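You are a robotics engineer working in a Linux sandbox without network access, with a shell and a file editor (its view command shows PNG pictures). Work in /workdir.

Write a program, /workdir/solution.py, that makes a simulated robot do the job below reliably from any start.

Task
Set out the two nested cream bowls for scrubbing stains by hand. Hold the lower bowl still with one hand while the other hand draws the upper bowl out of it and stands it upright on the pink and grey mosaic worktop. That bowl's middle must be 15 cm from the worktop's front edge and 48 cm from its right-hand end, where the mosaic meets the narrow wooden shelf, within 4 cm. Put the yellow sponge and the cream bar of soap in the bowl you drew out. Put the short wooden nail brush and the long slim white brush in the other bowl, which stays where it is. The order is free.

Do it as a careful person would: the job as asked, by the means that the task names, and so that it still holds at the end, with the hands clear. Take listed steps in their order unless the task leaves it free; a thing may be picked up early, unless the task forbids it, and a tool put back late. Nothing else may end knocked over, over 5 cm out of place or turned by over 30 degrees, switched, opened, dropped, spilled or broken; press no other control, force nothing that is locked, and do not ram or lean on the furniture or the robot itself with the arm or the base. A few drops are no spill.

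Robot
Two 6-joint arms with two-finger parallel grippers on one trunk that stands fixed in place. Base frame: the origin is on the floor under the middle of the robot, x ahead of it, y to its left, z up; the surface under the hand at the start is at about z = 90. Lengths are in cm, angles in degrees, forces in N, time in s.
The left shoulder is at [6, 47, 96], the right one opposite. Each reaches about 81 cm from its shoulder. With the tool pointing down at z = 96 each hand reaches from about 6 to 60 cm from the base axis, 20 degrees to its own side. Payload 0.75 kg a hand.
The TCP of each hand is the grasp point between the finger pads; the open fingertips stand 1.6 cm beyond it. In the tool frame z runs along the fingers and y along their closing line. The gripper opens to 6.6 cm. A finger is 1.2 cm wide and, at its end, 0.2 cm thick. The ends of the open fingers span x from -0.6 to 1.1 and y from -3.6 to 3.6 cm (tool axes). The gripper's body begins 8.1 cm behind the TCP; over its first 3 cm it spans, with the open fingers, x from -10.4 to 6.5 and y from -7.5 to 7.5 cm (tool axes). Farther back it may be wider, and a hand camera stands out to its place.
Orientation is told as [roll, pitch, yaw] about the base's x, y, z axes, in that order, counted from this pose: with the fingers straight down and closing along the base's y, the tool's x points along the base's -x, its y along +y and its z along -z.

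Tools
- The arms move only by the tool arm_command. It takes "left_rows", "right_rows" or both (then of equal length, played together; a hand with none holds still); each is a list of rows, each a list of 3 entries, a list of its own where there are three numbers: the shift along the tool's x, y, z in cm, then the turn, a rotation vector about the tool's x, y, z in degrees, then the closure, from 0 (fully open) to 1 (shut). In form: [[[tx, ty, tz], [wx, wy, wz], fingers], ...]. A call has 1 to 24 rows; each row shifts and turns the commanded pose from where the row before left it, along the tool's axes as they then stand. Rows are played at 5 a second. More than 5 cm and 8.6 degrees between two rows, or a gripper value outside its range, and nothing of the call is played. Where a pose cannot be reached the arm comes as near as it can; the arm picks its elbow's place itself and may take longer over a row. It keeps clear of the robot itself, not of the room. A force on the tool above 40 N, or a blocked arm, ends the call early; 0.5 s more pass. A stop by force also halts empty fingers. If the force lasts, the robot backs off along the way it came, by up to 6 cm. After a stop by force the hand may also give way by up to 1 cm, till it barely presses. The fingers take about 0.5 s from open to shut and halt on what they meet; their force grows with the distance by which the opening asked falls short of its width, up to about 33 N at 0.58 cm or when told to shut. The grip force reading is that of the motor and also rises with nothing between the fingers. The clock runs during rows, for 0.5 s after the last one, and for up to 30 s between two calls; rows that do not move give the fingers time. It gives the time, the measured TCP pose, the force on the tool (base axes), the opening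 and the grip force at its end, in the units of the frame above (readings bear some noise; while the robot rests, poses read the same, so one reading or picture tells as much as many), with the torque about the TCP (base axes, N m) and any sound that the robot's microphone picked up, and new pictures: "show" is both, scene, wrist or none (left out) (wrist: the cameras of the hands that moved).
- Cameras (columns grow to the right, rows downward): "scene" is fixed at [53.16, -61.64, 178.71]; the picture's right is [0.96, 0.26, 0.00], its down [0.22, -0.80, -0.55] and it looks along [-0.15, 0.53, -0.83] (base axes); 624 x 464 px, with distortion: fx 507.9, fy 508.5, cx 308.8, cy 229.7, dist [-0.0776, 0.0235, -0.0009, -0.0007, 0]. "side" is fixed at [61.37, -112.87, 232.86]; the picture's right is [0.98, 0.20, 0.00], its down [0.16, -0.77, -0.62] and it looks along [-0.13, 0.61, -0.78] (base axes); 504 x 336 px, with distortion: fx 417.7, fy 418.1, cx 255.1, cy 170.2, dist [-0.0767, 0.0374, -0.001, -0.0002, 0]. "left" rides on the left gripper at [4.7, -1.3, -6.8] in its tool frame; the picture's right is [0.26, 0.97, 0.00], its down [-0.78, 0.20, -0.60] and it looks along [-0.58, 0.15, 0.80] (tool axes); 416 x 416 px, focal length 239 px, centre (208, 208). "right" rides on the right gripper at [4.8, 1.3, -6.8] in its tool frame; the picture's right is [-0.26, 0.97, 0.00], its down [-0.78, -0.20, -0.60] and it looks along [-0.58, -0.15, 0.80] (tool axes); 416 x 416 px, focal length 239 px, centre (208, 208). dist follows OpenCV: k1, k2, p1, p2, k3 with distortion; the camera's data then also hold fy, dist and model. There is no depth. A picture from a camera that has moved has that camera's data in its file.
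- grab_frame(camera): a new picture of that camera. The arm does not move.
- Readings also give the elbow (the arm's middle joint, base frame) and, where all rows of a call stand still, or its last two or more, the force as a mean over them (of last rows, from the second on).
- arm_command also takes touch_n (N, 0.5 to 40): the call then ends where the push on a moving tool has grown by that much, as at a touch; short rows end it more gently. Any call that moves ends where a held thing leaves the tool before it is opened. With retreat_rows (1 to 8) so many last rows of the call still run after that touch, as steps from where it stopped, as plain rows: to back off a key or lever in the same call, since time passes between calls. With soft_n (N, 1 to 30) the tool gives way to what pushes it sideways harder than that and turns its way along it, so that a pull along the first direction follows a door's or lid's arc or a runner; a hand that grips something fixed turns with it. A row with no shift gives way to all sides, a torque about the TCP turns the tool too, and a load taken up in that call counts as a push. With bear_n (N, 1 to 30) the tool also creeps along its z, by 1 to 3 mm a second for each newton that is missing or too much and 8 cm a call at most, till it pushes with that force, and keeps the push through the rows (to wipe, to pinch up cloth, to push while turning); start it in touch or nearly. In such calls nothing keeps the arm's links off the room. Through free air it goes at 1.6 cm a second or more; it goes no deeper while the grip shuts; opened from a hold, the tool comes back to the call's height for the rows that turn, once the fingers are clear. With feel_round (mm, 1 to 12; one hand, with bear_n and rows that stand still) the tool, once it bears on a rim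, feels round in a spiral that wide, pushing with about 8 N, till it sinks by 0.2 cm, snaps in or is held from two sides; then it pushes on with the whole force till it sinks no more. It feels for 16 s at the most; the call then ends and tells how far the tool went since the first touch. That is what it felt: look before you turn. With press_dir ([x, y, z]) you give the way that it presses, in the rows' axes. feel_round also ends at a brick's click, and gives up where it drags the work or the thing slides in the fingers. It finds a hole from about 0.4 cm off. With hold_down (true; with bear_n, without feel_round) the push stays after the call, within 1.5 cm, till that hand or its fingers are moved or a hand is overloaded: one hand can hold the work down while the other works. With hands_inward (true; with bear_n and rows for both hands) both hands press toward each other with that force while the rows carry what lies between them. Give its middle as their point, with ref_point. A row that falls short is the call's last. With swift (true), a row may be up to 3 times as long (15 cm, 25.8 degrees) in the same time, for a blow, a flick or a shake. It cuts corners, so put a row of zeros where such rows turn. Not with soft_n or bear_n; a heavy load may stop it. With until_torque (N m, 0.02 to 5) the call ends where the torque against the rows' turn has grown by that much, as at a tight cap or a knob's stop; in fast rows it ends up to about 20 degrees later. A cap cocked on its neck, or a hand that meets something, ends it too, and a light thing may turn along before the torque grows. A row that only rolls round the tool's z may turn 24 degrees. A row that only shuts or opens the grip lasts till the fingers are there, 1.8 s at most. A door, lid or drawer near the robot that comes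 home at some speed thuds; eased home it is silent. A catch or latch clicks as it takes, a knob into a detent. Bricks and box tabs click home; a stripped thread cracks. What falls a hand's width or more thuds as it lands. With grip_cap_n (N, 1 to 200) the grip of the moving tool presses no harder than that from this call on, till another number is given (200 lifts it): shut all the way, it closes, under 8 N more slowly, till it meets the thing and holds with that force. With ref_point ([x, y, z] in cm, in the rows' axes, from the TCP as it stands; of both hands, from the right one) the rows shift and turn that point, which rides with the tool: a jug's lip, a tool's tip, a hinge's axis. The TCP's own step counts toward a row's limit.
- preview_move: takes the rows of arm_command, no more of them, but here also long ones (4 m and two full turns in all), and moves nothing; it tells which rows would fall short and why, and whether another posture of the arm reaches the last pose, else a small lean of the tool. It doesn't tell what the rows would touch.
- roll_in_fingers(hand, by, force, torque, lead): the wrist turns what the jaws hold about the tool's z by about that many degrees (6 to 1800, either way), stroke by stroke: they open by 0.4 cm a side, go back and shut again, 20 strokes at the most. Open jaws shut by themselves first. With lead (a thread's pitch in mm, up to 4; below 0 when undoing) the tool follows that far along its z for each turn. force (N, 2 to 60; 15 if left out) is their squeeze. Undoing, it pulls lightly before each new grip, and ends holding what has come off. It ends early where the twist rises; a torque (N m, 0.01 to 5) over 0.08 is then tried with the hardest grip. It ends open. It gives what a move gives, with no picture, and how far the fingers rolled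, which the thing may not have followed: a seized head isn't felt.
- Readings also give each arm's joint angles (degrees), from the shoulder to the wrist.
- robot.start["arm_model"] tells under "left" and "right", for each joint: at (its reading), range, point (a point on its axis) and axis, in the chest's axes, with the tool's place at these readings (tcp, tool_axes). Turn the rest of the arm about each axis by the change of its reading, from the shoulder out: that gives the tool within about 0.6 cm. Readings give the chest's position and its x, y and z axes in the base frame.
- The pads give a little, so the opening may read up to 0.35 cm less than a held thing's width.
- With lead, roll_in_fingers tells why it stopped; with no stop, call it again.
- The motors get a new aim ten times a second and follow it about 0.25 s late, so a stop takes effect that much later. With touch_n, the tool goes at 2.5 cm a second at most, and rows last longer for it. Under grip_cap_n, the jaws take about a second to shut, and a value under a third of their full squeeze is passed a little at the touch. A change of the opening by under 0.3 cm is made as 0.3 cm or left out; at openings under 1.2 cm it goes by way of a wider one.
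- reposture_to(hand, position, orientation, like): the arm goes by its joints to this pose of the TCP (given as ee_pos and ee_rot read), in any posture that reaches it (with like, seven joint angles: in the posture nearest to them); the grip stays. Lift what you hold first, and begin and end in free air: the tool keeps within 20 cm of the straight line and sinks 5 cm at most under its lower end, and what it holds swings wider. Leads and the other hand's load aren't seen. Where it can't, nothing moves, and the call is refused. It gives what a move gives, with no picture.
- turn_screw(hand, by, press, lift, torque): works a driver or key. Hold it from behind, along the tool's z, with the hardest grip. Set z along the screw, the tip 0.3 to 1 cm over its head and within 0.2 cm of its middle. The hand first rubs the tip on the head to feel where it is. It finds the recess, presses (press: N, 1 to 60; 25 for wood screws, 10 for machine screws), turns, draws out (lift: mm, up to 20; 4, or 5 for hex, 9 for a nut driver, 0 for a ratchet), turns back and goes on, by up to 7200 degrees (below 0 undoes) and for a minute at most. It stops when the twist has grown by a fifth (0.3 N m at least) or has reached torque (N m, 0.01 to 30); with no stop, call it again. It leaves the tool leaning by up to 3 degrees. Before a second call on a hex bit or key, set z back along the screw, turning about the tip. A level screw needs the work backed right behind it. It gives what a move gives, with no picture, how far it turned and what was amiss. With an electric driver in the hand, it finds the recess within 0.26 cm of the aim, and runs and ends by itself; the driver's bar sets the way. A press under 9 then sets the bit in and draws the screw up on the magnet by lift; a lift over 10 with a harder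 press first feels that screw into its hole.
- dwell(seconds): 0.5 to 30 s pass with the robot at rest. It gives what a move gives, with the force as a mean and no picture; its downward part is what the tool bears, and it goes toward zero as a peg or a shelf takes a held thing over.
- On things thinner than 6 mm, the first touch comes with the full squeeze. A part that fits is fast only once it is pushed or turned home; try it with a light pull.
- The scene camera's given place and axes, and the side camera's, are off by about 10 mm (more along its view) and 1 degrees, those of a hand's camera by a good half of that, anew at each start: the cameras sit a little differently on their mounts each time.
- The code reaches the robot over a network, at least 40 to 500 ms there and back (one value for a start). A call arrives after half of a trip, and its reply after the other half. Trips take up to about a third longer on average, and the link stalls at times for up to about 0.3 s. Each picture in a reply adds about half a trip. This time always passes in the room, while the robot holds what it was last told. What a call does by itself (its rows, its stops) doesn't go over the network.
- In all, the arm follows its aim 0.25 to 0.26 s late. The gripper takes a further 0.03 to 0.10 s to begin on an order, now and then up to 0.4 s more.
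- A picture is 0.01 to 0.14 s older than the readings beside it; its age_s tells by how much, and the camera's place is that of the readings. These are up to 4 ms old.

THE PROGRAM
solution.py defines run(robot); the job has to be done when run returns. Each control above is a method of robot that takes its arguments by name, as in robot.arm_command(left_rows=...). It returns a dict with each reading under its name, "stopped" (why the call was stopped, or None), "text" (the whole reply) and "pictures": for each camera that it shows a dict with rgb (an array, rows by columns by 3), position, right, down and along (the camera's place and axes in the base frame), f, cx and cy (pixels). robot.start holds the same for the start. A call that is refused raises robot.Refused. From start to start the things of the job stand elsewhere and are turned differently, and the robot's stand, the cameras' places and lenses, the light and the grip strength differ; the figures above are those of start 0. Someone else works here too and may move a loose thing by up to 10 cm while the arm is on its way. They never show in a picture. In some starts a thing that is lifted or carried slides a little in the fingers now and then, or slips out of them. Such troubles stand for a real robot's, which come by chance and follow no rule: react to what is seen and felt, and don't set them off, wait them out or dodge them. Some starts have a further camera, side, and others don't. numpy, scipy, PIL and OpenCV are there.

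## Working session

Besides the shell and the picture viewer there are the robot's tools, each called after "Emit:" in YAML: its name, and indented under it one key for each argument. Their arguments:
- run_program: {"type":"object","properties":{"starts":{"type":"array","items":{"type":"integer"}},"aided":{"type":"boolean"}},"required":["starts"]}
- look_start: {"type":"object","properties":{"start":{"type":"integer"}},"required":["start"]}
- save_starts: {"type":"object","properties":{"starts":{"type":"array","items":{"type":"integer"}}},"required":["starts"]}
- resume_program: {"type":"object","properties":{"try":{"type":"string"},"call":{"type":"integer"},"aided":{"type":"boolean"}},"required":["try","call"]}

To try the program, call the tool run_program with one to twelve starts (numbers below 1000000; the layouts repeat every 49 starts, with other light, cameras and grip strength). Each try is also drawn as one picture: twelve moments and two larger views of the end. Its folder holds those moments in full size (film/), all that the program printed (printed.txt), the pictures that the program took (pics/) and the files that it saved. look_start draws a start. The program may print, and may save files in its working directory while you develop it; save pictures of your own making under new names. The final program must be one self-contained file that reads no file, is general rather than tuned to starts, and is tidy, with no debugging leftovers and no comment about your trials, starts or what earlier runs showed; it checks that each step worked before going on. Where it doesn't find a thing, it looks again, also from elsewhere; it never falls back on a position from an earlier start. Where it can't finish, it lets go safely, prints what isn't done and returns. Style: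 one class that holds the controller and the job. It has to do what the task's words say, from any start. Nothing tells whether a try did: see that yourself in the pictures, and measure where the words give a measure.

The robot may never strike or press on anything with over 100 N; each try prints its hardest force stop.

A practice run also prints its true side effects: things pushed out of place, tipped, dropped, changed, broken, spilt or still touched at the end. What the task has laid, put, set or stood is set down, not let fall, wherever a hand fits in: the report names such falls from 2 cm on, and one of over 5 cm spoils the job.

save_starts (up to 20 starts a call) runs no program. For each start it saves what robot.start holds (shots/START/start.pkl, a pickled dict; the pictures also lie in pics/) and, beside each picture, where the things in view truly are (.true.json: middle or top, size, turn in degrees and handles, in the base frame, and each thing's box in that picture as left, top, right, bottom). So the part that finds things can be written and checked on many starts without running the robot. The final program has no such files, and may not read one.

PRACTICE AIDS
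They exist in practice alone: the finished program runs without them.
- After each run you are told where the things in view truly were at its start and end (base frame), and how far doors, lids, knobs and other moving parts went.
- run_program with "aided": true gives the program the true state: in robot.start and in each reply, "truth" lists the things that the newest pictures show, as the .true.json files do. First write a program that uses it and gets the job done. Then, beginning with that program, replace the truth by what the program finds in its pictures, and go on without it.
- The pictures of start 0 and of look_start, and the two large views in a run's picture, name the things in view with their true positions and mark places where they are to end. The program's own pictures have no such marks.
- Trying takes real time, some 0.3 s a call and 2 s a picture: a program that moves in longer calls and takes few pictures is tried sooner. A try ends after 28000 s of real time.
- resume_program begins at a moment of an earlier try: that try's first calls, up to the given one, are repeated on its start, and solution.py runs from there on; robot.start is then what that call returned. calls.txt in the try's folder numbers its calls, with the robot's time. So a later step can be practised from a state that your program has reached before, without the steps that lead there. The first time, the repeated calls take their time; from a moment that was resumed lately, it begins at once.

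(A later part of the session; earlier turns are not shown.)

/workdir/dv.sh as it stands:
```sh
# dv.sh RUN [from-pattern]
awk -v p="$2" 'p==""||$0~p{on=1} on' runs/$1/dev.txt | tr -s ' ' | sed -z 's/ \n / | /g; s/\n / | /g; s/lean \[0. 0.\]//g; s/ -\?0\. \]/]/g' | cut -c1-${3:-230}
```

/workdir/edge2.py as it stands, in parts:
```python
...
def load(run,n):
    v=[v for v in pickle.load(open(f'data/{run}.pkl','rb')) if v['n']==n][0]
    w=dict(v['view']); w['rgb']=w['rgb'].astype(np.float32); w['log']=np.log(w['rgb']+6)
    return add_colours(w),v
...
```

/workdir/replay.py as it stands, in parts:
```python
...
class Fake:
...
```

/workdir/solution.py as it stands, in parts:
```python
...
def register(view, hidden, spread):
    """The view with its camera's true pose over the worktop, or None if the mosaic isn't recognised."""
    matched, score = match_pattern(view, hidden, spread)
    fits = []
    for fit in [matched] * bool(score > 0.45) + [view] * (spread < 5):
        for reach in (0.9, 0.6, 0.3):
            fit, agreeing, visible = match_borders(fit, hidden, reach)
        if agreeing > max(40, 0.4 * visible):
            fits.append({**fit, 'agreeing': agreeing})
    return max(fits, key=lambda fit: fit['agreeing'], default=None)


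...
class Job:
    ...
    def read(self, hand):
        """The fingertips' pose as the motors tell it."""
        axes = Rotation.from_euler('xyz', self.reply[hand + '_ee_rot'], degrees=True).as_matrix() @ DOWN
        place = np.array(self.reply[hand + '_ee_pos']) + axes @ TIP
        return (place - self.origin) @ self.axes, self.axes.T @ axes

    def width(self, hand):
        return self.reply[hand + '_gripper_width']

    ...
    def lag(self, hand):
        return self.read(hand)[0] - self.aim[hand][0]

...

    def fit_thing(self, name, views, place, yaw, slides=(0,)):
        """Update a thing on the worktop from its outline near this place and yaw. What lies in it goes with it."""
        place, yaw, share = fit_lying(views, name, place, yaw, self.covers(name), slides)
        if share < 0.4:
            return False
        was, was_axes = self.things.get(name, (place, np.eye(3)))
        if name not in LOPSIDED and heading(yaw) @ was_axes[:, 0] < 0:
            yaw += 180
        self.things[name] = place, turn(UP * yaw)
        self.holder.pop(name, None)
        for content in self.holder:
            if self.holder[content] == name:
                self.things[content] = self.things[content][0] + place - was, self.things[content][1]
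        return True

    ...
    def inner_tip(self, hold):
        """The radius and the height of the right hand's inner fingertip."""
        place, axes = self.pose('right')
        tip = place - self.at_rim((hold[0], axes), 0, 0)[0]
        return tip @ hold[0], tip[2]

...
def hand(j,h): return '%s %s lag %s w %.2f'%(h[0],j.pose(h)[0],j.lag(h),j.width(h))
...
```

View /workdir/v/c.png

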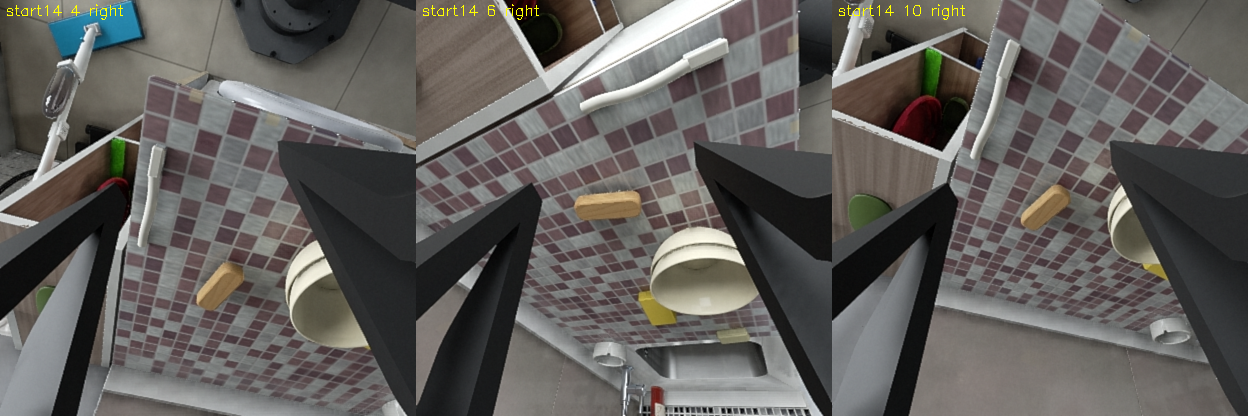

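```bash
cd /workdir && python mnt1.py 019_start2 200 2>&1 | head -60; sh dv.sh 019_start2 "" 200 | head -40
```

```text
2 left fit 1.00 dmount [ 0.37 -0.14 -0.43] rot [ 0.01  0.02 -0.36] off [ 0.42 -0.61  0.08] skew [ 1.81  1.29 -1.57] agree 611
4 right fit 0.81 dmount [0.22 0.62 0.84] rot [0.   0.31 0.03] off [ 0.38 -1.14  0.13] skew [ 0.15  0.41 -0.85] agree 632
6 left fit 1.00 dmount [ 0.34 -0.1  -0.37] rot [-0.06  0.17 -0.42] off [ 0.43 -0.55 -0.05] skew [ 1.79  1.29 -1.58] agree 979
8 right fit 0.95 dmount [0.2  0.74 0.87] rot [0.21 0.36 0.42] off [ 0.33 -1.18  0.11] skew [ 0.29  0.43 -1.19] agree 949
13 right fit 0.95 dmount [0.22 0.67 0.86] rot [0.34 0.26 0.48] off [ 0.23 -1.06  0.03] skew [ 0.28  0.81 -1.98] agree 267
16 right fit 0.95 dmount [0.22 0.67 0.89] rot [0.24 0.19 0.46] off [ 0.2  -1.04  0.04] skew [ 0.44  0.84 -2.05] agree 136
25 right fit 0.95 dmount [0.21 0.67 0.9 ] rot [0.17 0.18 0.43] off [ 0.19 -1.05  0.04] skew [ 0.47  0.84 -2.08] agree 117
42 left fit 1.00 dmount [ 0.33  0.05 -0.38] rot [ 0.07  0.05 -0.4 ] off [ 0.42 -0.66 -0.16] skew [ 2.06  0.83 -1.2 ] agree 44
46 right fit 0.95 dmount [0.19 0.68 0.88] rot [0.24 0.17 0.43] off [ 0.16 -1.04  0.05] skew [ 0.53  0.9  -2.12] agree 113
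81 left fit 1.00 dmount [ 0.34 -0.13 -0.35] rot [-0.02  0.03 -0.27] off [ 0.42 -0.56 -0.05] skew [ 1.8   1.38 -1.57] agree 993
83 right fit 0.95 dmount [0.15 0.72 0.88] rot [0.08 0.15 0.41] off [ 0.32 -1.18  0.09] skew [ 0.31  0.43 -1.16] agree 931
88 right fit 0.95 dmount [0.21 0.63 0.9 ] rot [0.36 0.23 0.41] off [ 0.21 -1.06  0.07] skew [ 0.34  0.86 -1.97] agree 255
91 right fit 0.95 dmount [0.16 0.69 0.9 ] rot [0.22 0.18 0.47] off [ 0.17 -1.05  0.06] skew [ 0.4   0.88 -2.09] agree 132
99 right fit 0.95 dmount [0.18 0.64 0.87] rot [0.19 0.18 0.42] off [ 0.17 -1.03  0.04] skew [ 0.54  0.83 -2.05] agree 118
117 left fit 1.00 dmount [ 0.43 -0.1  -0.38] rot [-0.04  0.   -0.45] off [ 0.39 -0.71 -0.25] skew [ 1.39  1.32 -0.81] agree 287
125 right fit 0.95 dmount [0.18 0.7  0.89] rot [0.22 0.27 0.43] off [ 0.19 -1.05  0.05] skew [ 0.49  0.76 -2.  ] agree 115
157 left fit 1.00 dmount [ 0.31 -0.07 -0.36] rot [-0.01  0.05 -0.4 ] off [ 0.4  -0.56 -0.05] skew [ 1.81  1.39 -1.61] agree 969
159 right fit 0.95 dmount [0.14 0.7  0.89] rot [0.04 0.17 0.57] off [ 0.3  -1.19  0.09] skew [ 0.27  0.45 -1.22] agree 945
164 right fit 0.95 dmount [0.21 0.68 0.86] rot [0.31 0.28 0.39] off [ 0.19 -1.06  0.04] skew [ 0.43  0.75 -1.95] agree 270
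166 right fit 0.95 dmount [0.2  0.65 0.9 ] rot [0.17 0.23 0.44] off [ 0.17 -1.01  0.07] skew [ 0.62  0.73 -2.07] agree 152
176 right fit 0.95 dmount [0.19 0.67 0.89] rot [0.22 0.24 0.44] off [ 0.18 -1.03  0.07] skew [ 0.78  0.57 -2.  ] agree 121
188 left fit 1.00 dmount [ 0.4  -0.11 -0.35] rot [-0.02 -0.01 -0.41] off [ 0.35 -0.69 -0.26] skew [ 1.41  1.35 -0.82] agree 317
194 right fit 0.95 dmount [0.2  0.69 0.9 ] rot [0.23 0.15 0.46] off [ 0.17 -1.03  0.09] skew [ 0.81  0.71 -2.1 ] agree 117
205 left fit 1.00 dmount [ 0.39 -0.12 -0.36] rot [-0.07  0.05 -0.38] off [ 0.17 -0.77 -0.37] skew [ 1.51  1.7  -0.17] agree 147
Traceback (most recent call last):
  File "/workdir/mnt1.py", line 28, in <module>
    print('\n'.join(out)); cv2.imwrite('/workdir/v/c.png',np.vstack(ims)[...,::-1])
                                                          ~~~~~~~~~^^^^^
ValueError: need at least one array to concatenate
 s stack 1.37 | s spong 1.65 | f spong n6 0.94 | s soap 1.87 | f soap n6 0.73 | s nail 1.58 | f nail n6 0.70 | s white 0.73 | f white n6 0.74
10 10s review | lower true [15.1 29. 3.4] t0 err [-0. 0.01]  | upper true [15.1 29. 5.9] t0 err [ 0.01 -0.02]  | sponge true [28. 46.5 1.4] t0 err [ 0.02 -0.01] -0 | soap true [24.4 64.3 1. ] t0 err [
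13 18s watch_bowl right lower bowl True r [18.78 18.04 12.3 ] lag [-0.15 -0.26 -0.16] w 1.39 | lower true [15.1 29. 3.4] t0 err [-0.12 0.04] 
16 20s watch_bowl right lower bowl True r [18.17 20.43 7.53] lag [ 0.18 -0.2 -0.14] w 1.39 | lower true [15.1 29. 3.4] t0 err [-0.11 0.09] 
25 29s watch_bowl right lower bowl True r [17.64 21.72 7.14] lag [-0.15 0.04 -0.11] w 1.39 | lower true [15. 29. 3.4] t0 err [-0.1 0.05] 
38 41s hold_lower_bowl True l [ 7.84 58.31 21.11] lag [-0.17 0.25 0.24] w 6.61 r [17.72 21.48 6.33] lag [ 0.14 -0.09 0.52] w 1.42 | lower true [15. 29. 3.4] t0 err [-0.1 0.05]  | upper true [14.9 29.4
42 48s watch_bowl left upper bowl True l [11.16 36.32 10.42] lag [0.04 0.1 0.57] w 2.61 | upper true [14.9 29.4 5.9] t0 err [-0.12 0.09] 
45 52s grip_upper_bowl True l [11.63 35.47 7.52] lag [ 0.12 -0.12 0.64] w 0.32 r [17.69 21.59 6.32] lag [0.11 0.02 0.51] w 1.45 | lower true [14.9 29.2 3.4] t0 err [ 0. -0.15]  | upper true [14.6 29.4
47 55s tip_upper_bowl l [11.57 35.78 7.74] lag [ 0.12 0.05 -0.46] w 0.29 r [17.56 21.68 6.32] lag [0.01 0.1 0.5 ] w 1.45 | lower true [14.8 29.3 3.4] t0 err [ 0.1 -0.25]  | upper true [14.4 29.4 6.7] 
57 65s tip_upper_bowl l [11.37 35.98 8.1 ] lag [-0.08 0.24 -0.8 ] w 0.29 r [17.59 21.62 6.89] lag [-0.2 -0.05 -0.4 ] w 1.39 | lower true [14.7 29.6 3.4] t0 err [ 0.2 -0.55]  | upper true [14. 29.6 6.9
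67 78s tip_upper_bowl l [11.32 35.93 8.81] lag [-0.13 0.2 -0.79] w 0.29 r [17.58 21.8 7.01] lag [-0.09 0.03 -0.39] w 1.45 | lower true [14.6 30.4 3.4] t0 err [ 0.3 -1.35]  | upper true [14. 29.6 7.7] 
75 90s pinch_lower_bowl False l [11.73 35.67 7.92] lag [0.1 0.2 0.39] w 0.29 r [18.21 19.76 13.17] lag [-0.05 -0.02 -0.46] w 1.39 | lower true [14.5 30.1 3.5] t2 err [ 0.4 -1.05 -0.1 ]  | upper true [
76 92s let_go left l [11.73 35.65 7.92] lag [0.1 0.18 0.39] w 2.61
78 95s let_go right r [18.24 19.75 13.3 ] lag [-0.03 -0.02 -0.33] w 1.71 | s lower 0.96 | f stack n4 0.74 | f lower n4 0.54 | s stack 1.15 | s spong 1.62 | f spong n4 0.93 | s soap 1.60 | f soap n4 0.
85 103s review upper bowl | lower true [14.4 30.2 3.4] t0 err [ 0.02 0.12]  | sponge true [28. 46.5 1.4] t0 err [-0.01 -0.01] -1 | soap true [24.4 64.3 1. ] t0 err [-0.11 -0.05] 0 | nail brush true [2
88 113s watch_bowl right lower bowl True r [18.15 19.47 12.26] lag [-0.11 -0.12 -0.22] w 1.48 | lower true [14.4 30.2 3.4] t0 err [-0.08 0.05] 
91 116s watch_bowl right lower bowl True r [17.49 21.66 7.79] lag [ 0.23 -0.14 0.11] w 1.48 | lower true [14.4 30.2 3.4] t0 err [-0.04 0.1] 
99 123s watch_bowl right lower bowl True r [17.08 22.82 7.07] lag [-0.01 -0.12 -0.26] w 1.48 | lower true [14.5 30.3 3.4] t0 err [-0.09 0.01] 
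113 137s hold_lower_bowl True l [ 7.75 58.29 21.44] lag [-0.26 0.19 0.34] w 6.61 r [17.27 22.72 6.3 ] lag [ 0.21 -0.32 0.26] w 1.48 | lower true [14.5 30.3 3.4] t0 err [-0.09 0.01]  | upper true [14.3
117 142s watch_bowl left upper bowl True l [11.86 38.05 10.08] lag [-0.08 -0.06 0.28] w 2.61 | upper true [14.3 30.6 5.9] t0 err [-0.13 0.02] 
124 150s grip_upper_bowl True l [12. 37.19 7.7 ] lag [-0.11 -0.15 0.5 ] w 0.43 r [17.23 22.83 6.3 ] lag [ 0.16 -0.21 0.26] w 1.48 | lower true [14.4 30.5 3.4] t0 err [ 0.01 -0.19]  | upper true [14.3 
126 152s tip_upper_bowl l [11.93 37.5 7.83] lag [-0.12 -0.01 -0.65] w 0.41 r [17.25 22.79 6.17] lag [ 0.17 -0.24 0.13] w 1.48 | lower true [14.3 30.6 3.4] t0 err [ 0.11 -0.29]  | upper true [14.1 30.9
135 162s tip_upper_bowl l [11.8 37.69 8.38] lag [-0.25 0.18 -0.8 ] w 0.41 r [17.19 22.95 6.95] lag [-0.15 -0.01 -0.24] w 1.48 | lower true [14.1 31.5 3.4] t0 err [ 0.31 -1.19]  | upper true [14. 31.1 
143 172s tip_upper_bowl l [11.85 37.68 9.2 ] lag [-0.19 0.17 -0.68] w 0.41 r [17.1 22.95 7.02] lag [-0.12 -0. -0.45] w 1.39 | lower true [14.1 31.5 3.4] t0 err [ 0.31 -1.19]  | upper true [14.1 31.1 8
151 184s pinch_lower_bowl False l [12.05 37.29 8.02] lag [0.05 0.1 0.33] w 0.41 r [17.62 21.05 13.45] lag [-0.09 -0.01 -0.19] w 1.39 | lower true [14.2 31.4 3.5] t2 err [ 0.21 -1.09 -0.1 ]  | upper tr
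152 186s let_go left l [12.03 37.27 8.04] lag [0.03 0.08 0.34] w 2.61
154 189s let_go right r [17.67 21.06 13.56] lag [-0.04 0. -0.08] w 1.71 | s lower 0.90 | f stack n4 0.74 | f lower n4 0.58 | s stack 1.02 | s spong 1.63 | f spong n4 0.94 | s soap 1.61 | f soap n4 0.8
161 195s review upper bowl | lower true [14.1 31.6 3.4] t0 err [-0.06 0.09]  | sponge true [28. 46.5 1.4] t0 err [ 0.04 -0.01] -1 | soap true [24.4 64.3 1. ] t0 err [-0.14 -0.08] -0 | nail brush true 
164 205s watch_bowl right lower bowl True r [15.91 20.34 12.33] lag [-0.04 -0.11 -0.12] w 1.48 | lower true [14.1 31.6 3.4] t0 err [-0.08 -0.03] 
166 207s watch_bowl right lower bowl True r [15.79 22.47 7.79] lag [ 0.16 -0.16 -0.06] w 1.48 | lower true [14.1 31.6 3.4] t0 err [-0.08 0.03] 
176 216s watch_bowl right lower bowl True r [15.38 23.84 7.07] lag [-0.12 -0.02 -0.35] w 1.48 | lower true [14.1 31.6 3.4] t0 err [-0.13 0.05] 
184 224s hold_lower_bowl True l [ 7.75 58.26 21.48] lag [-0.26 0.11 0.28] w 6.61 r [15.46 23.84 6.32] lag [ 0.23 -0.22 -0.08] w 1.51 | lower true [14.1 31.6 3.4] t0 err [-0.13 0.05]  | upper true [14.
188 228s watch_bowl left upper bowl True l [12.72 39.73 10.05] lag [0.06 0.04 0.23] w 2.61 | upper true [13.9 32. 5.9] t0 err [-0.07 -0.03] 
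193 234s grip_upper_bowl True l [12.8 38.67 7.38] lag [ 0.05 -0.1 0.53] w 0.32 r [15.43 23.95 6.3 ] lag [ 0.2 -0.1 -0.1] w 1.51 | lower true [14. 31.7 3.4] t0 err [-0.03 -0.05]  | upper true [13.9 32.
195 237s tip_upper_bowl l [12.69 38.84 7.67] lag [-0.03 -0.05 -0.5 ] w 0.29 r [15.38 24. 6.32] lag [ 0.16 -0.06 -0.1 ] w 1.54 | lower true [13.9 31.8 3.4] t0 err [ 0.07 -0.15]  | upper true [13.6 32. 
200 243s pinch_lower_bowl True l [12.64 38.94 7.74] lag [-0.08 0.04 -0.43] w 0.29 r [15.19 24.82 6.4 ] lag [-0.15 0.06 -0.27] w 0.55 | lower true [13.7 31.8 3.4] t0 err [ 0.27 -0.15]  | upper true [13
208 255s carry_bowl l [13.65 56.41 5. ] lag [ 0.04 -0.01 -0.03] w 0.29 r [15.22 24.72 6.61] lag [-0.11 -0.04 -0.06] w 0.55 | lower true [13.7 31.7 3.5] t1 err [ 0.27 -0.05 -0.1 ]  | upper true [14.7 4
209 257s let_go left l [13.65 56.3 4.95] lag [ 0.03 -0.12 -0.09] w 2.61
211 259s let_go right r [15.23 24.74 6.68] lag [-0.1 -0.02 0.01] w 1.65 | s lower 1.04 | f stack n4 0.59 | f lower n4 0.79 | s lower 1.04 | f lower n4 0.79 | s upper 1.28 | f upper n4 0.76 | s spong 1
218 266s review upper bowl | lower true [13.8 31.6 3.4] t0 err [-0.13 0.04]  | sponge true [28. 46.5 1.4] t0 err [ 0.04 0.04] -0 | soap true [24.4 64.3 1. ] t0 err [-0.09 -0.11] -0 | nail brush true [
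```

```bash
cd /workdir && cat > rp2.py <<'EOF'
"""rp2.py RUN a-b: right inner tip relative to the true lower bowl"""
import pickle,sys,io,contextlib,os,numpy as np
from replay import Fake
run=sys.argv[1]; R=[tuple(map(int,a.split('-'))) for a in sys.argv[2:]]
L=pickle.load(open(f'runs/{run}/log.pkl','rb')); G={}; exec(open(f'runs/{run}/solution.py').read(),G)
F=Fake(L); J=G['Job']; old=J.play; out=[]; H={}
oh=J.hold_lower_bowl
def hl(s,hold): H['h']=hold; return oh(s,hold)
J.hold_lower_bowl=hl
def play(s,hand,*a,**k):
    r=old(s,hand,*a,**k)
    if any(a<=F.i<=b for a,b in R):
        T=G['truth'](s); o=H['h'][0]; rad,z=s.inner_tip(H['h']); lo,up=T['lower bowl'],T['upper bowl']
        err=(s.things['lower bowl'][0]-lo[0])@o
        out.append('%d %s r %.2f true %.2f z %.2f lag out %.2f z %.2f w %.2f | lower %s t%.0f upper rel out %.2f z %.2f t%.0f F %s'%(F.i,hand[0],rad,rad+err,z,s.lag('right')@o,s.lag('right')[2],s.width('right'),lo[0],lo[2],(up[0]-lo[0])@o,up[0][2],up[2],np.array(s.reply['right_wrist_force'])))
    if F.i>max(b for a,b in R): raise SystemExit
    return r
J.play=play; os.chdir('/tmp')
try:
    with contextlib.redirect_stdout(io.StringIO()): G['run'](F)
except SystemExit: pass
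print('\n'.join(' '.join(l.split()) for l in out))
EOF
python rp2.py 019_start2 17-75 113-145 184-201
```

```text
17 r r 7.64 true 7.52 z 7.61 lag out 0.18 z -0.08 w 1.39 | lower [15.1 29. 3.4] t0 upper rel out 0.00 z 5.90 t0 F [-14.3 -8.7 -1.4]
18 r r 7.65 true 7.53 z 7.53 lag out 0.13 z -0.10 w 1.39 | lower [15.1 29. 3.4] t0 upper rel out 0.00 z 5.90 t0 F [-19.1 -11.1 -2.1]
19 r r 6.98 true 6.86 z 7.40 lag out 0.40 z -0.19 w 1.36 | lower [15.1 29. 3.4] t0 upper rel out -0.41 z 5.90 t0 F [-20.9 -14.1 -3.2]
20 r r 6.96 true 6.84 z 7.40 lag out 0.65 z -0.27 w 1.36 | lower [15.1 29. 3.4] t0 upper rel out -0.41 z 5.90 t0 F [15.1 4.9 1.8]
21 r r 6.82 true 6.70 z 7.43 lag out 0.76 z -0.33 w 1.36 | lower [15.1 29. 3.4] t1 upper rel out -0.44 z 5.90 t1 F [24.6 11.5 1.3]
22 r r 6.87 true 6.78 z 7.39 lag out 0.28 z -0.39 w 1.36 | lower [15. 29. 3.4] t0 upper rel out -0.41 z 5.90 t0 F [22.6 12.1 -0.3]
23 r r 7.02 true 6.94 z 7.59 lag out -0.04 z -0.26 w 1.39 | lower [15. 29. 3.4] t0 upper rel out -0.41 z 5.90 t0 F [ 9.5 4.7 -2.6]
24 r r 7.30 true 7.22 z 7.61 lag out -0.08 z -0.11 w 1.39 | lower [15. 29. 3.4] t0 upper rel out -0.41 z 5.90 t0 F [ 1.1 -0.2 -2.8]
26 r r 7.38 true 7.29 z 7.56 lag out -0.03 z 0.15 w 1.39 | lower [15. 29. 3.4] t0 upper rel out -0.41 z 5.90 t0 F [-4.1 -2.2 1.2]
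27 r r 7.44 true 7.35 z 7.28 lag out 0.09 z 0.13 w 1.39 | lower [15. 29. 3.4] t0 upper rel out -0.41 z 5.90 t0 F [9. 4.9 5.6]
28 r r 7.40 true 7.32 z 7.25 lag out 0.17 z 0.07 w 1.39 | lower [15. 29. 3.4] t0 upper rel out -0.41 z 5.90 t0 F [-6.4 -4.8 0.7]
29 r r 7.38 true 7.30 z 7.01 lag out 0.23 z 0.08 w 1.39 | lower [15. 29. 3.4] t0 upper rel out -0.41 z 5.90 t0 F [5.9 1.7 6.3]
30 r r 7.36 true 7.28 z 7.01 lag out 0.28 z 0.28 w 1.42 | lower [15. 29. 3.4] t0 upper rel out -0.41 z 5.90 t0 F [8. 2.7 9.3]
31 r r 7.35 true 7.27 z 6.99 lag out 0.32 z 0.65 w 1.45 | lower [15. 29. 3.4] t0 upper rel out -0.41 z 5.90 t0 F [12.1 2.6 12.8]
32 r r 7.37 true 7.29 z 7.11 lag out 0.32 z 0.10 w 1.39 | lower [15. 29. 3.4] t0 upper rel out -0.41 z 5.90 t0 F [-9.9 -5.5 -7.5]
33 r r 7.35 true 7.27 z 7.27 lag out 0.15 z 0.06 w 1.39 | lower [15. 29. 3.4] t0 upper rel out -0.41 z 5.90 t0 F [-0.9 -1.7 -5.9]
34 r r 7.41 true 7.32 z 7.31 lag out 0.04 z 0.07 w 1.39 | lower [15. 29. 3.4] t0 upper rel out -0.41 z 5.90 t0 F [ 6.1 3.9 -2.7]
35 r r 7.45 true 7.36 z 7.31 lag out -0.03 z 0.08 w 1.39 | lower [15. 29. 3.4] t0 upper rel out -0.41 z 5.90 t0 F [17.7 10.2 1.5]
36 r r 7.59 true 7.50 z 7.25 lag out 0.04 z 0.33 w 1.39 | lower [15. 29. 3.4] t0 upper rel out -0.41 z 5.90 t0 F [13.7 8.2 3.2]
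37 r r 7.57 true 7.49 z 6.80 lag out 0.09 z 0.33 w 1.39 | lower [15. 29. 3.4] t0 upper rel out -0.41 z 5.90 t0 F [-0.5 -0.7 4.7]
38 r r 7.56 true 7.47 z 6.81 lag out 0.14 z 0.52 w 1.42 | lower [15. 29. 3.4] t0 upper rel out -0.41 z 5.90 t0 F [6. 2. 8.6]
39 l r 7.54 true 7.46 z 6.80 lag out 0.13 z 0.50 w 1.45 | lower [15. 29. 3.4] t0 upper rel out -0.41 z 5.90 t0 F [6.2 1.8 9. ]
40 l r 7.54 true 7.46 z 6.79 lag out 0.13 z 0.49 w 1.45 | lower [15. 29. 3.4] t0 upper rel out -0.41 z 5.90 t0 F [5.9 1.5 8.6]
41 l r 7.54 true 7.46 z 6.79 lag out 0.13 z 0.49 w 1.45 | lower [15. 29. 3.4] t0 upper rel out -0.41 z 5.90 t0 F [4.2 1.1 9. ]
43 l r 7.54 true 7.46 z 6.79 lag out 0.13 z 0.49 w 1.45 | lower [15. 29. 3.4] t0 upper rel out -0.41 z 5.90 t0 F [5.1 0.7 8.3]
44 l r 7.54 true 7.46 z 6.79 lag out 0.13 z 0.49 w 1.45 | lower [15. 29. 3.4] t0 upper rel out -0.41 z 5.90 t0 F [4.1 0.4 8.9]
45 l r 7.43 true 7.57 z 6.81 lag out 0.02 z 0.51 w 1.45 | lower [14.9 29.2 3.4] t0 upper rel out -0.29 z 5.90 t0 F [2.9 1.4 8.1]
47 l r 7.30 true 7.57 z 6.81 lag out -0.09 z 0.50 w 1.45 | lower [14.8 29.3 3.4] t0 upper rel out -0.23 z 6.70 t6 F [2.3 1.6 5.7]
48 r r 7.27 true 7.57 z 6.77 lag out 0.61 z 0.20 w 1.39 | lower [14.7 29.3 3.4] t0 upper rel out -0.36 z 6.60 t6 F [-2.1 -4.9 5.9]
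49 r r 6.68 true 7.26 z 6.82 lag out 0.78 z 0.46 w 1.42 | lower [14.7 29.6 3.4] t0 upper rel out -0.08 z 6.60 t6 F [-15.4 -14.2 1.9]
50 r r 6.49 true 7.11 z 6.79 lag out 0.76 z 0.69 w 1.42 | lower [14.6 29.6 3.4] t0 upper rel out -0.04 z 6.60 t6 F [-16.8 -15.1 2.7]
51 r r 6.47 true 7.09 z 6.78 lag out 0.72 z 0.91 w 1.42 | lower [14.6 29.6 3.4] t0 upper rel out -0.04 z 6.60 t6 F [-5.4 -8.1 7. ]
52 r r 6.47 true 7.09 z 6.78 lag out 0.69 z 1.13 w 1.45 | lower [14.6 29.6 3.4] t0 upper rel out -0.04 z 6.60 t6 F [-12.4 -11.4 5.4]
53 r r 6.60 true 7.18 z 6.83 lag out -0.01 z 0.57 w 1.42 | lower [14.7 29.6 3.4] t0 upper rel out -0.17 z 6.60 t6 F [15. 9.6 1.1]
54 r r 7.26 true 7.85 z 6.84 lag out -0.07 z 0.03 w 1.39 | lower [14.7 29.6 3.4] t0 upper rel out -0.17 z 6.60 t6 F [17.9 12.3 -0.4]
55 r r 7.31 true 7.89 z 6.98 lag out -0.08 z -0.37 w 1.39 | lower [14.7 29.6 3.4] t0 upper rel out -0.17 z 6.70 t6 F [-5.3 -1.8 -9. ]
56 r r 7.38 true 7.96 z 7.26 lag out -0.02 z -0.49 w 1.39 | lower [14.7 29.6 3.4] t0 upper rel out -0.17 z 6.70 t6 F [-0.5 -0.4 -7. ]
57 l r 7.38 true 7.96 z 7.35 lag out -0.02 z -0.40 w 1.39 | lower [14.7 29.6 3.4] t0 upper rel out -0.24 z 6.90 t6 F [ 0.8 0.2 -5.9]
58 r r 6.98 true 7.56 z 6.79 lag out 0.41 z 0.19 w 1.39 | lower [14.7 29.6 3.4] t0 upper rel out -0.21 z 7.10 t6 F [-5. -6.1 3.7]
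59 r r 6.93 true 7.60 z 6.76 lag out 0.82 z 0.41 w 1.39 | lower [14.7 29.7 3.4] t0 upper rel out -0.11 z 7.10 t6 F [ 2.8 -2.8 7.7]
60 r r 6.48 true 7.60 z 6.77 lag out 0.78 z 0.61 w 1.42 | lower [14.5 30.1 3.4] t0 upper rel out 0.43 z 7.20 t6 F [18. 4.3 12.9]
61 r r 6.50 true 7.62 z 6.76 lag out 0.78 z 0.79 w 1.45 | lower [14.5 30.1 3.4] t0 upper rel out 0.43 z 7.20 t6 F [14.5 3.3 10.2]
62 r r 6.54 true 7.63 z 6.71 lag out 0.82 z 0.94 w 1.42 | lower [14.6 30.1 3.5] t1 upper rel out 0.39 z 7.30 t6 F [10.3 0.5 10.7]
63 r r 6.44 true 7.59 z 5.48 lag out 0.21 z 0.17 w 0.06 | lower [14.7 30.2 3.4] t0 upper rel out 0.45 z 7.40 t6 F [4. 2. 5.9]
64 r r 5.97 true 7.34 z 5.91 lag out 0.25 z 0.15 w 1.42 | lower [14.6 30.4 3.4] t1 upper rel out 0.67 z 7.40 t6 F [ 1.6 0.3 -1.7]
65 r r 7.07 true 8.44 z 6.78 lag out 0.03 z -0.48 w 1.45 | lower [14.6 30.4 3.4] t0 upper rel out 0.67 z 7.50 t6 F [-0.9 0.1 -8.1]
66 r r 7.20 true 8.57 z 7.42 lag out -0.05 z -0.47 w 1.45 | lower [14.6 30.4 3.4] t0 upper rel out 0.67 z 7.50 t6 F [-0.9 -0.3 -8.8]
67 l r 7.20 true 8.56 z 7.50 lag out -0.06 z -0.39 w 1.45 | lower [14.6 30.4 3.4] t0 upper rel out 0.55 z 7.70 t6 F [ 0.3 1. -7.5]
68 r r 6.84 true 8.21 z 6.76 lag out 0.24 z 0.16 w 1.45 | lower [14.6 30.4 3.4] t0 upper rel out 0.64 z 7.80 t6 F [3.9 2. 5.7]
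69 r r 6.50 true 7.87 z 6.50 lag out 0.22 z 0.12 w 1.45 | lower [14.6 30.4 3.4] t0 upper rel out 0.64 z 7.90 t6 F [7.3 2.7 6.4]
70 r r 7.01 true 8.38 z 5.97 lag out 0.19 z 0.07 w 0.00 | lower [14.6 30.4 3.4] t0 upper rel out 0.67 z 8.00 t6 F [3.4 2.3 5. ]
71 r r 6.48 true 7.85 z 6.41 lag out 0.17 z 0.05 w 1.39 | lower [14.6 30.4 3.4] t0 upper rel out 0.67 z 8.10 t6 F [0.6 0.8 0.8]
72 r r 7.07 true 8.43 z 7.18 lag out -0.06 z -0.17 w 1.39 | lower [14.6 30.4 3.4] t0 upper rel out 0.67 z 8.10 t6 F [10.6 6.2 -3.3]
73 r r 7.35 true 8.72 z 7.27 lag out -0.01 z -0.30 w 1.39 | lower [14.6 30.4 3.4] t0 upper rel out 0.67 z 8.20 t6 F [-2.5 0.1 -6.6]
74 r r 9.35 true 10.72 z 13.52 lag out 0.00 z -0.57 w 1.39 | lower [14.6 30.4 3.4] t0 upper rel out 0.67 z 8.30 t6 F [-9.6 -2.9 -9.4]
75 l r 9.34 true 10.47 z 13.63 lag out -0.00 z -0.46 w 1.39 | lower [14.5 30.1 3.5] t2 upper rel out 0.50 z 6.00 t2 F [-7.6 -2.7 -8.7]
113 r r 7.56 true 7.52 z 6.80 lag out 0.37 z 0.26 w 1.48 | lower [14.5 30.3 3.4] t0 upper rel out -0.35 z 5.90 t0 F [-10.3 -7.8 1.7]
114 l r 7.55 true 7.51 z 6.80 lag out 0.36 z 0.26 w 1.48 | lower [14.5 30.3 3.4] t0 upper rel out -0.35 z 5.90 t0 F [-10.1 -7.4 2.7]
115 l r 7.54 true 7.51 z 6.80 lag out 0.36 z 0.26 w 1.48 | lower [14.5 30.3 3.4] t0 upper rel out -0.35 z 5.90 t0 F [-8.6 -7.1 2.9]
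116 l r 7.55 true 7.51 z 6.80 lag out 0.36 z 0.26 w 1.48 | lower [14.5 30.3 3.4] t0 upper rel out -0.35 z 5.90 t0 F [-8.4 -6.2 3.6]
118 l r 7.53 true 7.50 z 6.81 lag out 0.36 z 0.26 w 1.51 | lower [14.5 30.3 3.4] t0 upper rel out -0.35 z 5.90 t0 F [-7.3 -6.7 4.2]
119 l r 7.52 true 7.49 z 6.81 lag out 0.35 z 0.26 w 1.51 | lower [14.5 30.3 3.4] t0 upper rel out -0.35 z 5.90 t0 F [-7.6 -6.9 4.4]
120 l r 7.52 true 7.49 z 6.81 lag out 0.35 z 0.26 w 1.51 | lower [14.5 30.3 3.4] t0 upper rel out -0.35 z 5.90 t0 F [-6.8 -5.3 4.4]
121 l r 7.52 true 7.49 z 6.80 lag out 0.35 z 0.25 w 1.51 | lower [14.5 30.3 3.4] t0 upper rel out -0.35 z 5.90 t0 F [-6.5 -5.7 4. ]
122 l r 7.53 true 7.49 z 6.80 lag out 0.35 z 0.25 w 1.51 | lower [14.5 30.3 3.4] t0 upper rel out -0.35 z 5.90 t0 F [-4.2 -5.2 4.9]
123 l r 7.53 true 7.49 z 6.80 lag out 0.35 z 0.25 w 1.51 | lower [14.5 30.3 3.4] t0 upper rel out -0.35 z 5.90 t0 F [-6.5 -5.5 3.8]
124 l r 7.44 true 7.63 z 6.80 lag out 0.26 z 0.26 w 1.48 | lower [14.4 30.5 3.4] t0 upper rel out -0.32 z 5.90 t0 F [-5. -5. 3.6]
126 l r 7.49 true 7.80 z 6.67 lag out 0.28 z 0.13 w 1.48 | lower [14.3 30.6 3.4] t0 upper rel out -0.35 z 6.70 t7 F [-4.1 -3.9 4.5]
127 r r 7.01 true 7.73 z 6.72 lag out 0.74 z 0.13 w 1.48 | lower [14.2 31. 3.4] t0 upper rel out 0.06 z 6.70 t6 F [-0.2 -4. 6.3]
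128 r r 6.63 true 7.67 z 6.71 lag out 0.86 z 0.29 w 1.48 | lower [14.1 31.3 3.4] t0 upper rel out 0.38 z 6.70 t6 F [-13. -12.5 3. ]
129 r r 6.38 true 7.65 z 6.77 lag out 0.72 z 0.51 w 1.48 | lower [14. 31.5 3.4] t0 upper rel out 0.60 z 6.70 t6 F [-11.9 -11.3 3.6]
130 r r 6.36 true 7.62 z 6.77 lag out 0.57 z 0.72 w 1.51 | lower [14. 31.5 3.4] t0 upper rel out 0.60 z 6.70 t6 F [-0.4 -4.1 7. ]
131 r r 6.38 true 7.64 z 6.75 lag out 0.44 z 0.91 w 1.51 | lower [14. 31.5 3.4] t0 upper rel out 0.50 z 6.80 t6 F [ 1.7 -1. 9. ]
132 r r 6.79 true 8.02 z 6.65 lag out -0.08 z 0.17 w 1.48 | lower [14.1 31.5 3.4] t0 upper rel out 0.47 z 6.80 t6 F [ 3.1 2.1 -5.2]
133 r r 7.35 true 8.57 z 6.92 lag out -0.04 z -0.29 w 1.48 | lower [14.1 31.5 3.4] t0 upper rel out 0.47 z 6.80 t6 F [ 1.3 1.9 -7.6]
134 r r 7.33 true 8.56 z 7.39 lag out -0.02 z -0.29 w 1.48 | lower [14.1 31.5 3.4] t0 upper rel out 0.47 z 6.80 t6 F [-3.7 -2.9 -8.4]
135 l r 7.31 true 8.53 z 7.44 lag out -0.04 z -0.24 w 1.48 | lower [14.1 31.5 3.4] t0 upper rel out 0.34 z 7.10 t6 F [-2.3 -0.4 -7.2]
136 r r 6.96 true 8.19 z 6.54 lag out 0.38 z -0.05 w 1.48 | lower [14.1 31.5 3.4] t0 upper rel out 0.44 z 7.30 t6 F [ 0.3 -0.3 4.5]
137 r r 6.39 true 7.62 z 6.31 lag out 0.25 z -0.29 w 1.48 | lower [14.1 31.5 3.4] t0 upper rel out 0.44 z 7.40 t6 F [22.4 12.8 1.1]
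138 r r 6.43 true 7.66 z 6.40 lag out 0.15 z -0.43 w 1.45 | lower [14.1 31.5 3.4] t0 upper rel out 0.44 z 7.40 t6 F [24.3 13.5 0.1]
139 r r 6.90 true 8.12 z 6.05 lag out 0.08 z -0.30 w 0.00 | lower [14.1 31.5 3.4] t0 upper rel out 0.47 z 7.50 t6 F [10.3 7. -2.7]
140 r r 6.47 true 7.69 z 6.53 lag out 0.16 z -0.28 w 1.39 | lower [14.1 31.5 3.4] t0 upper rel out 0.47 z 7.60 t6 F [-3. -1.6 -6. ]
141 r r 7.09 true 8.32 z 7.14 lag out -0.05 z -0.54 w 1.39 | lower [14.1 31.5 3.4] t0 upper rel out 0.47 z 7.60 t6 F [-3.6 -2.2 -8.3]
142 r r 7.30 true 8.52 z 7.40 lag out -0.06 z -0.53 w 1.39 | lower [14.1 31.5 3.4] t0 upper rel out 0.47 z 7.70 t6 F [-0.2 0.2 -7.6]
143 l r 7.31 true 8.54 z 7.48 lag out -0.04 z -0.45 w 1.39 | lower [14.1 31.5 3.4] t0 upper rel out 0.38 z 8.00 t6 F [ 0.8 2. -6.5]
144 r r 6.85 true 8.08 z 6.72 lag out 0.27 z 0.12 w 1.39 | lower [14.1 31.5 3.4] t0 upper rel out 0.47 z 8.10 t6 F [5.8 2.6 6. ]
145 r r 6.52 true 7.75 z 6.57 lag out 0.27 z 0.15 w 1.39 | lower [14.1 31.5 3.4] t0 upper rel out 0.47 z 8.20 t6 F [6.3 1.8 5.8]
184 r r 7.39 true 7.32 z 6.82 lag out 0.25 z -0.08 w 1.51 | lower [14.1 31.6 3.4] t0 upper rel out -0.41 z 5.90 t0 F [8.3 2.2 7.9]
185 l r 7.38 true 7.33 z 6.81 lag out 0.25 z -0.09 w 1.51 | lower [14. 31.6 3.4] t0 upper rel out -0.41 z 5.90 t0 F [5.5 1.2 6.8]
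186 l r 7.38 true 7.33 z 6.81 lag out 0.25 z -0.09 w 1.51 | lower [14. 31.6 3.4] t0 upper rel out -0.41 z 5.90 t0 F [ 3.8 -0.5 5.9]
187 l r 7.37 true 7.32 z 6.81 lag out 0.24 z -0.09 w 1.51 | lower [14. 31.6 3.4] t0 upper rel out -0.41 z 5.90 t0 F [3.7 0.2 6.4]
189 l r 7.37 true 7.30 z 6.81 lag out 0.24 z -0.09 w 1.51 | lower [14.1 31.6 3.4] t0 upper rel out -0.43 z 5.90 t0 F [4.8 0.3 6.5]
190 l r 7.37 true 7.30 z 6.81 lag out 0.24 z -0.09 w 1.51 | lower [14.1 31.6 3.4] t0 upper rel out -0.43 z 5.90 t0 F [4.5 0.1 6.7]
191 l r 7.36 true 7.29 z 6.81 lag out 0.23 z -0.09 w 1.51 | lower [14.1 31.6 3.4] t0 upper rel out -0.43 z 5.90 t0 F [ 3.7 -0.8 6.8]
192 l r 7.36 true 7.29 z 6.81 lag out 0.23 z -0.09 w 1.51 | lower [14.1 31.6 3.4] t0 upper rel out -0.43 z 5.90 t0 F [4. 0.3 6.6]
193 l r 7.27 true 7.32 z 6.80 lag out 0.14 z -0.10 w 1.51 | lower [14. 31.7 3.4] t0 upper rel out -0.41 z 5.90 t0 F [2.9 0.5 5.4]
195 l r 7.21 true 7.37 z 6.84 lag out 0.08 z -0.10 w 1.54 | lower [13.9 31.8 3.4] t0 upper rel out -0.25 z 6.70 t7 F [2. 1. 4.9]
196 r r 7.06 true 7.23 z 6.84 lag out 0.58 z 0.26 w 1.48 | lower [13.9 31.8 3.4] t0 upper rel out -0.36 z 6.70 t6 F [-7.3 -9.6 4.6]
197 r r 6.23 true 6.50 z 6.00 lag out 0.30 z -0.28 w 1.48 | lower [13.9 31.9 3.4] t0 upper rel out -0.25 z 6.70 t6 F [-13.9 -10. -0.6]
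198 r r 6.28 true 6.54 z 6.22 lag out 0.05 z -0.61 w 1.48 | lower [13.9 31.9 3.4] t0 upper rel out -0.27 z 6.70 t6 F [ 3.7 3.3 -5.8]
199 r r 6.47 true 6.73 z 6.67 lag out 0.00 z -0.50 w 1.48 | lower [13.9 31.9 3.4] t0 upper rel out -0.36 z 6.70 t6 F [12.2 9. -1.6]
200 r r 6.73 true 6.93 z 6.59 lag out -0.08 z -0.27 w 0.55 | lower [13.7 31.8 3.4] t0 upper rel out -0.43 z 6.80 t6 F [14.1 9.6 -0.2]
201 l r 6.76 true 6.96 z 6.63 lag out -0.05 z -0.23 w 0.55 | lower [13.7 31.8 3.4] t0 upper rel out -0.65 z 12.00 t1 F [11.2 8.2 -0.5]
```

```bash
cd /workdir && for s in 2 3 27; do echo == $s; grep -n -A3 "let_go right" runs/019_start$s/dev.txt | tail -1 >/dev/null; awk '/take right white/{on=1} on' runs/019_start$s/dev.txt | grep -v "true" | grep -i "white\|filled\|review" | tr -s ' ' | tr '\n' '|' | cut -c1-1200; echo; grep "white brush true" runs/019_start$s/dev.txt | tail -2; done; cat ev2.py ev3.py
```

```text
== 2
317 401s take right white brush True r [ 4.84 11.52 9.74] lag [-0.16 -0.19 -0.57] w 1.19 |332 419s lay right white brush lower bowl r [14.53 34.29 12.61] lag [-0.19 0.08 -0.81] w 2.00 | s white 0.39| f white n4 0.43|338 423s review white brush | s white 0.39| f white n4 0.48|346 432s review | s white 0.37| f white n4 0.41|354 440s review | s white 0.37| f white n4 0.42|362 449s review |

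      white brush true [15.1 34.1  6.1] t32 err [-20.71  42.29  -4.8 ] -151 
      white brush true [15.1 34.1  6.1] t32 err [-20.72  42.31  -4.8 ] -151 
== 3
180 244s take right white brush True r [15.09 6.77 9.9 ] lag [ 0.23 -0.29 -0.41] w 1.20 |196 263s lay right white brush lower bowl r [17.68 31.79 12.84] lag [ 0.25 -0.07 -0.58] w 2.01 | s white 0.43| f white n4 0.41|203 271s review white brush | s white 0.43| f white n4 0.40|211 280s review | s white 0.43| f white n4 0.45|219 289s review | s white 0.43| f white n4 0.43|227 298s review |

      white brush true [17.1 31.8  6.2] t19 err [-39.6  -25.37  -4.9 ] 139 
      white brush true [17.1 31.8  6.2] t19 err [-39.61 -25.3   -4.9 ] -45 
== 27
185 295s take right white brush True r [25.78 4.36 9.8 ] lag [-0.08 -0.06 -0.59] w 1.07 |199 315s lay right white brush lower bowl r [13.8 24.46 12.55] lag [-0.14 0.15 -0.68] w 2.00 | s white 0.31| f white n4 0.42|205 319s review white brush | s white 0.31| f white n4 0.38| s white 0.36| f white n6 0.38| s white 0.41| f white n8 0.37| s white 0.44| f white n10 0.37|231 372s review | s white 0.31| f white n4 0.35| s white 0.33| f white n6 0.35| s white 0.39| f white n8 0.35| s white 0.41| f white n10 0.39|255 428s review | s white 0.32| f white n4 0.39| s white 0.36| f white n6 0.37| s white 0.40| f white n8 0.40| s white 0.42| f white n10 0.36|279 486s review | s white 0.31| f white n4 0.38| s white 0.36| f white n6 0.36| s white 0.43| f white n8 0.36| s white 0.46| f white n10 0.35|303 542s review | s white 0.33| f white n4 0.40|309 557s review |

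      white brush true [14.8 27.8  6.7] t12 err [ 45.74 -23.9   -5.4 ] 82 
      white brush true [14.8 27.8  6.7] t12 err [ 45.66 -24.14  -5.4 ] 83
"""ev2.py RUN:a-b ...: search and fit every thing in the views of these calls, with true covers"""
import pickle,sys,numpy as np,cv2
np.set_printoptions(precision=2,suppress=True,linewidth=220)
for f in('a_mosaic','b_fingers','c1_colour'): exec(open(f'src/{f}.py').read())
TN={'sponge':('sponge',90),'soap':('soap bar',90),'nail brush':('nail brush',0),'white brush':('stain brush',90)}
def sight(a):
    run,r=a.split(':'); lo,hi=map(int,r.split('-')); D=pickle.load(open(f'data/{run}.pkl','rb')); L=pickle.load(open(f'runs/{run}/log.pkl','rb'))
    fixed={v['view']['rgb'].shape:v['view'] for v in D if v['n']==0 and v['view']}; V=[]; T={}; o=D[0]['o']
    for i in range(0,hi+1):
        for t in L[i][2].get('truth',[]):
            if t['name']=='cereal bowl': T['lower bowl' if (t['centre']-o)[1]<39 and (t['centre']-o)[2]<4 else 'upper bowl']=(t['centre']-o,0,0)
            for n,(tn,dy) in TN.items():
                if t['name']==tn: T[n]=(t['centre']-o,t.get('yaw',0)+dy,t.get('tilt',0))
        if i<lo or L[i][0]!='grab_frame': continue
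        cam=L[i][1]['camera']; p=L[i][2]['pictures'][cam]
        if cam in('left','right'):
            w=[v for v in D if v['n']==i][0]['view']
            if w is None: continue
            w=dict(w); w['rgb']=w['rgb'].astype(np.float32); w['log']=np.log(w['rgb']+6)
        else:
            f=fixed[p['rgb'].shape]; w=make_view(p,f['p'],f['R']); w['hidden']=np.zeros(p['rgb'].shape[:2],bool)
        V.append(add_colours(w))
    return V,T
if __name__=='__main__':
  for a in sys.argv[1:]:
    V,T=sight(a); print(a,len(V))
    for n,(c,y,t) in T.items():
        inb=lambda k:k in TN and T[k][0][2]>2.5
        cov=[p for k in T if k!=n and not inb(k) for p in parts_at(k,T[k][0]*[1,1,0],turn(UP*T[k][1]))]
        s,p,yw=search(V,n,cov); p2,y2,sh=fit_lying(V,n,p,yw,cov,np.arange(-4.5,5,1.5) if n[0]=="w" else (0,))
        print('  %-11s %s t%3d s %.2f fit %.2f'%(n,'IN' if inb(n) else '  ',t,s,sh),((p2-c)@turn(UP*y))[:2],'%.0f'%((y2-y+90)%180-90))
"""ev3.py KIND RUN:a-b ...: crops of picture and evidence around the true place"""
from ev2 import *
kind=sys.argv[1]; rows=[]
for a in sys.argv[2:]:
    V,T=sight(a); c,y,_=T[kind]; top=[]
    for w in V:
        p=project(w,c)
        if not in_picture(w,p): continue
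        s=20*np.linalg.norm(c-w['p'])/w['f'][0]; M=np.array([[s,0,160-s*p[0]],[0,s,160-s*p[1]]])
        im=cv2.warpAffine((255*(w['rgb']/255)**.8).astype(np.uint8)[...,::-1],M,(320,320),flags=cv2.INTER_CUBIC)
        e=cv2.warpAffine(np.clip(128+127*evidence(w,kind,w['hidden']),0,255).astype(np.uint8),M,(320,320))
        top.append(np.hstack([im,np.dstack([e]*3)]))
    top=(top+[np.zeros((320,640,3),np.uint8)]*3)[:3]; rows.append(np.hstack(top))
cv2.imwrite('v/c.png',np.vstack(rows))
```

```bash
cd /workdir && cat > mkrec.py <<'EOF'
"""mkrec.py RUN...: every call of recognise/watch for loose things, with its views and the truth -> data/rec_RUN.pkl"""
import pickle,sys,io,contextlib,os,numpy as np
from replay import Fake
for run in sys.argv[1:]:
    L=pickle.load(open(f'/workdir/runs/{run}/log.pkl','rb')); G={}; exec(open(f'/workdir/runs/{run}/solution.py').read(),G)
    F=Fake(L); J=G['Job']; out=[]; store={}
    def slim(v):
        if id(v) not in store: store[id(v)]=(v,{k:(v[k].astype(np.uint8) if k=='rgb' else v[k]) for k in('rgb','p','R','f','c','dist','hidden')})
        return store[id(v)][1]
    def hook(meth):
        old=getattr(J,meth)
        def f(s,name,views,*a,**k):
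            if meth=='recognise' or sys._getframe(1).f_code.co_name!='recognise':
                out.append(dict(how=meth,name=name,views=[slim(v) for v in views],things=dict(s.things),holder=dict(s.holder),T=dict(G['truth'](s)),n=F.i,run=run,nested=s.nested,args=a))
            return old(s,name,views,*a,**k)
        setattr(J,meth,f)
    hook('recognise'); hook('fit_thing'); os.chdir('/tmp')
    try:
        with contextlib.redirect_stdout(io.StringIO()): G['run'](F)
    except Exception as e: print(run,repr(e))
    pickle.dump(out,open(f'/workdir/data/rec_{run}.pkl','wb')); print(run,len(out),F.i,len(L))
EOF
(python mkrec.py 019_start2 019_start3 019_start7 018_start1 018_start5 > /tmp/a1 2>&1 &) ; python mkrec.py 019_start27 019_start28 019_start14 018_start6 018_start2; sleep 20; cat /tmp/a1; df -h . | tail -1
```

```text
019_start27 123 311 312
019_start28 57 223 224
019_start14 40 543 544
018_start6 62 225 226
018_start2 54 213 214
019_start2 77 364 365
019_start3 67 229 230
019_start7 49 196 197
018_start1 69 269 270
018_start5 71 262 263
/dev/vda        252G  5.1G   77G   7% /
```

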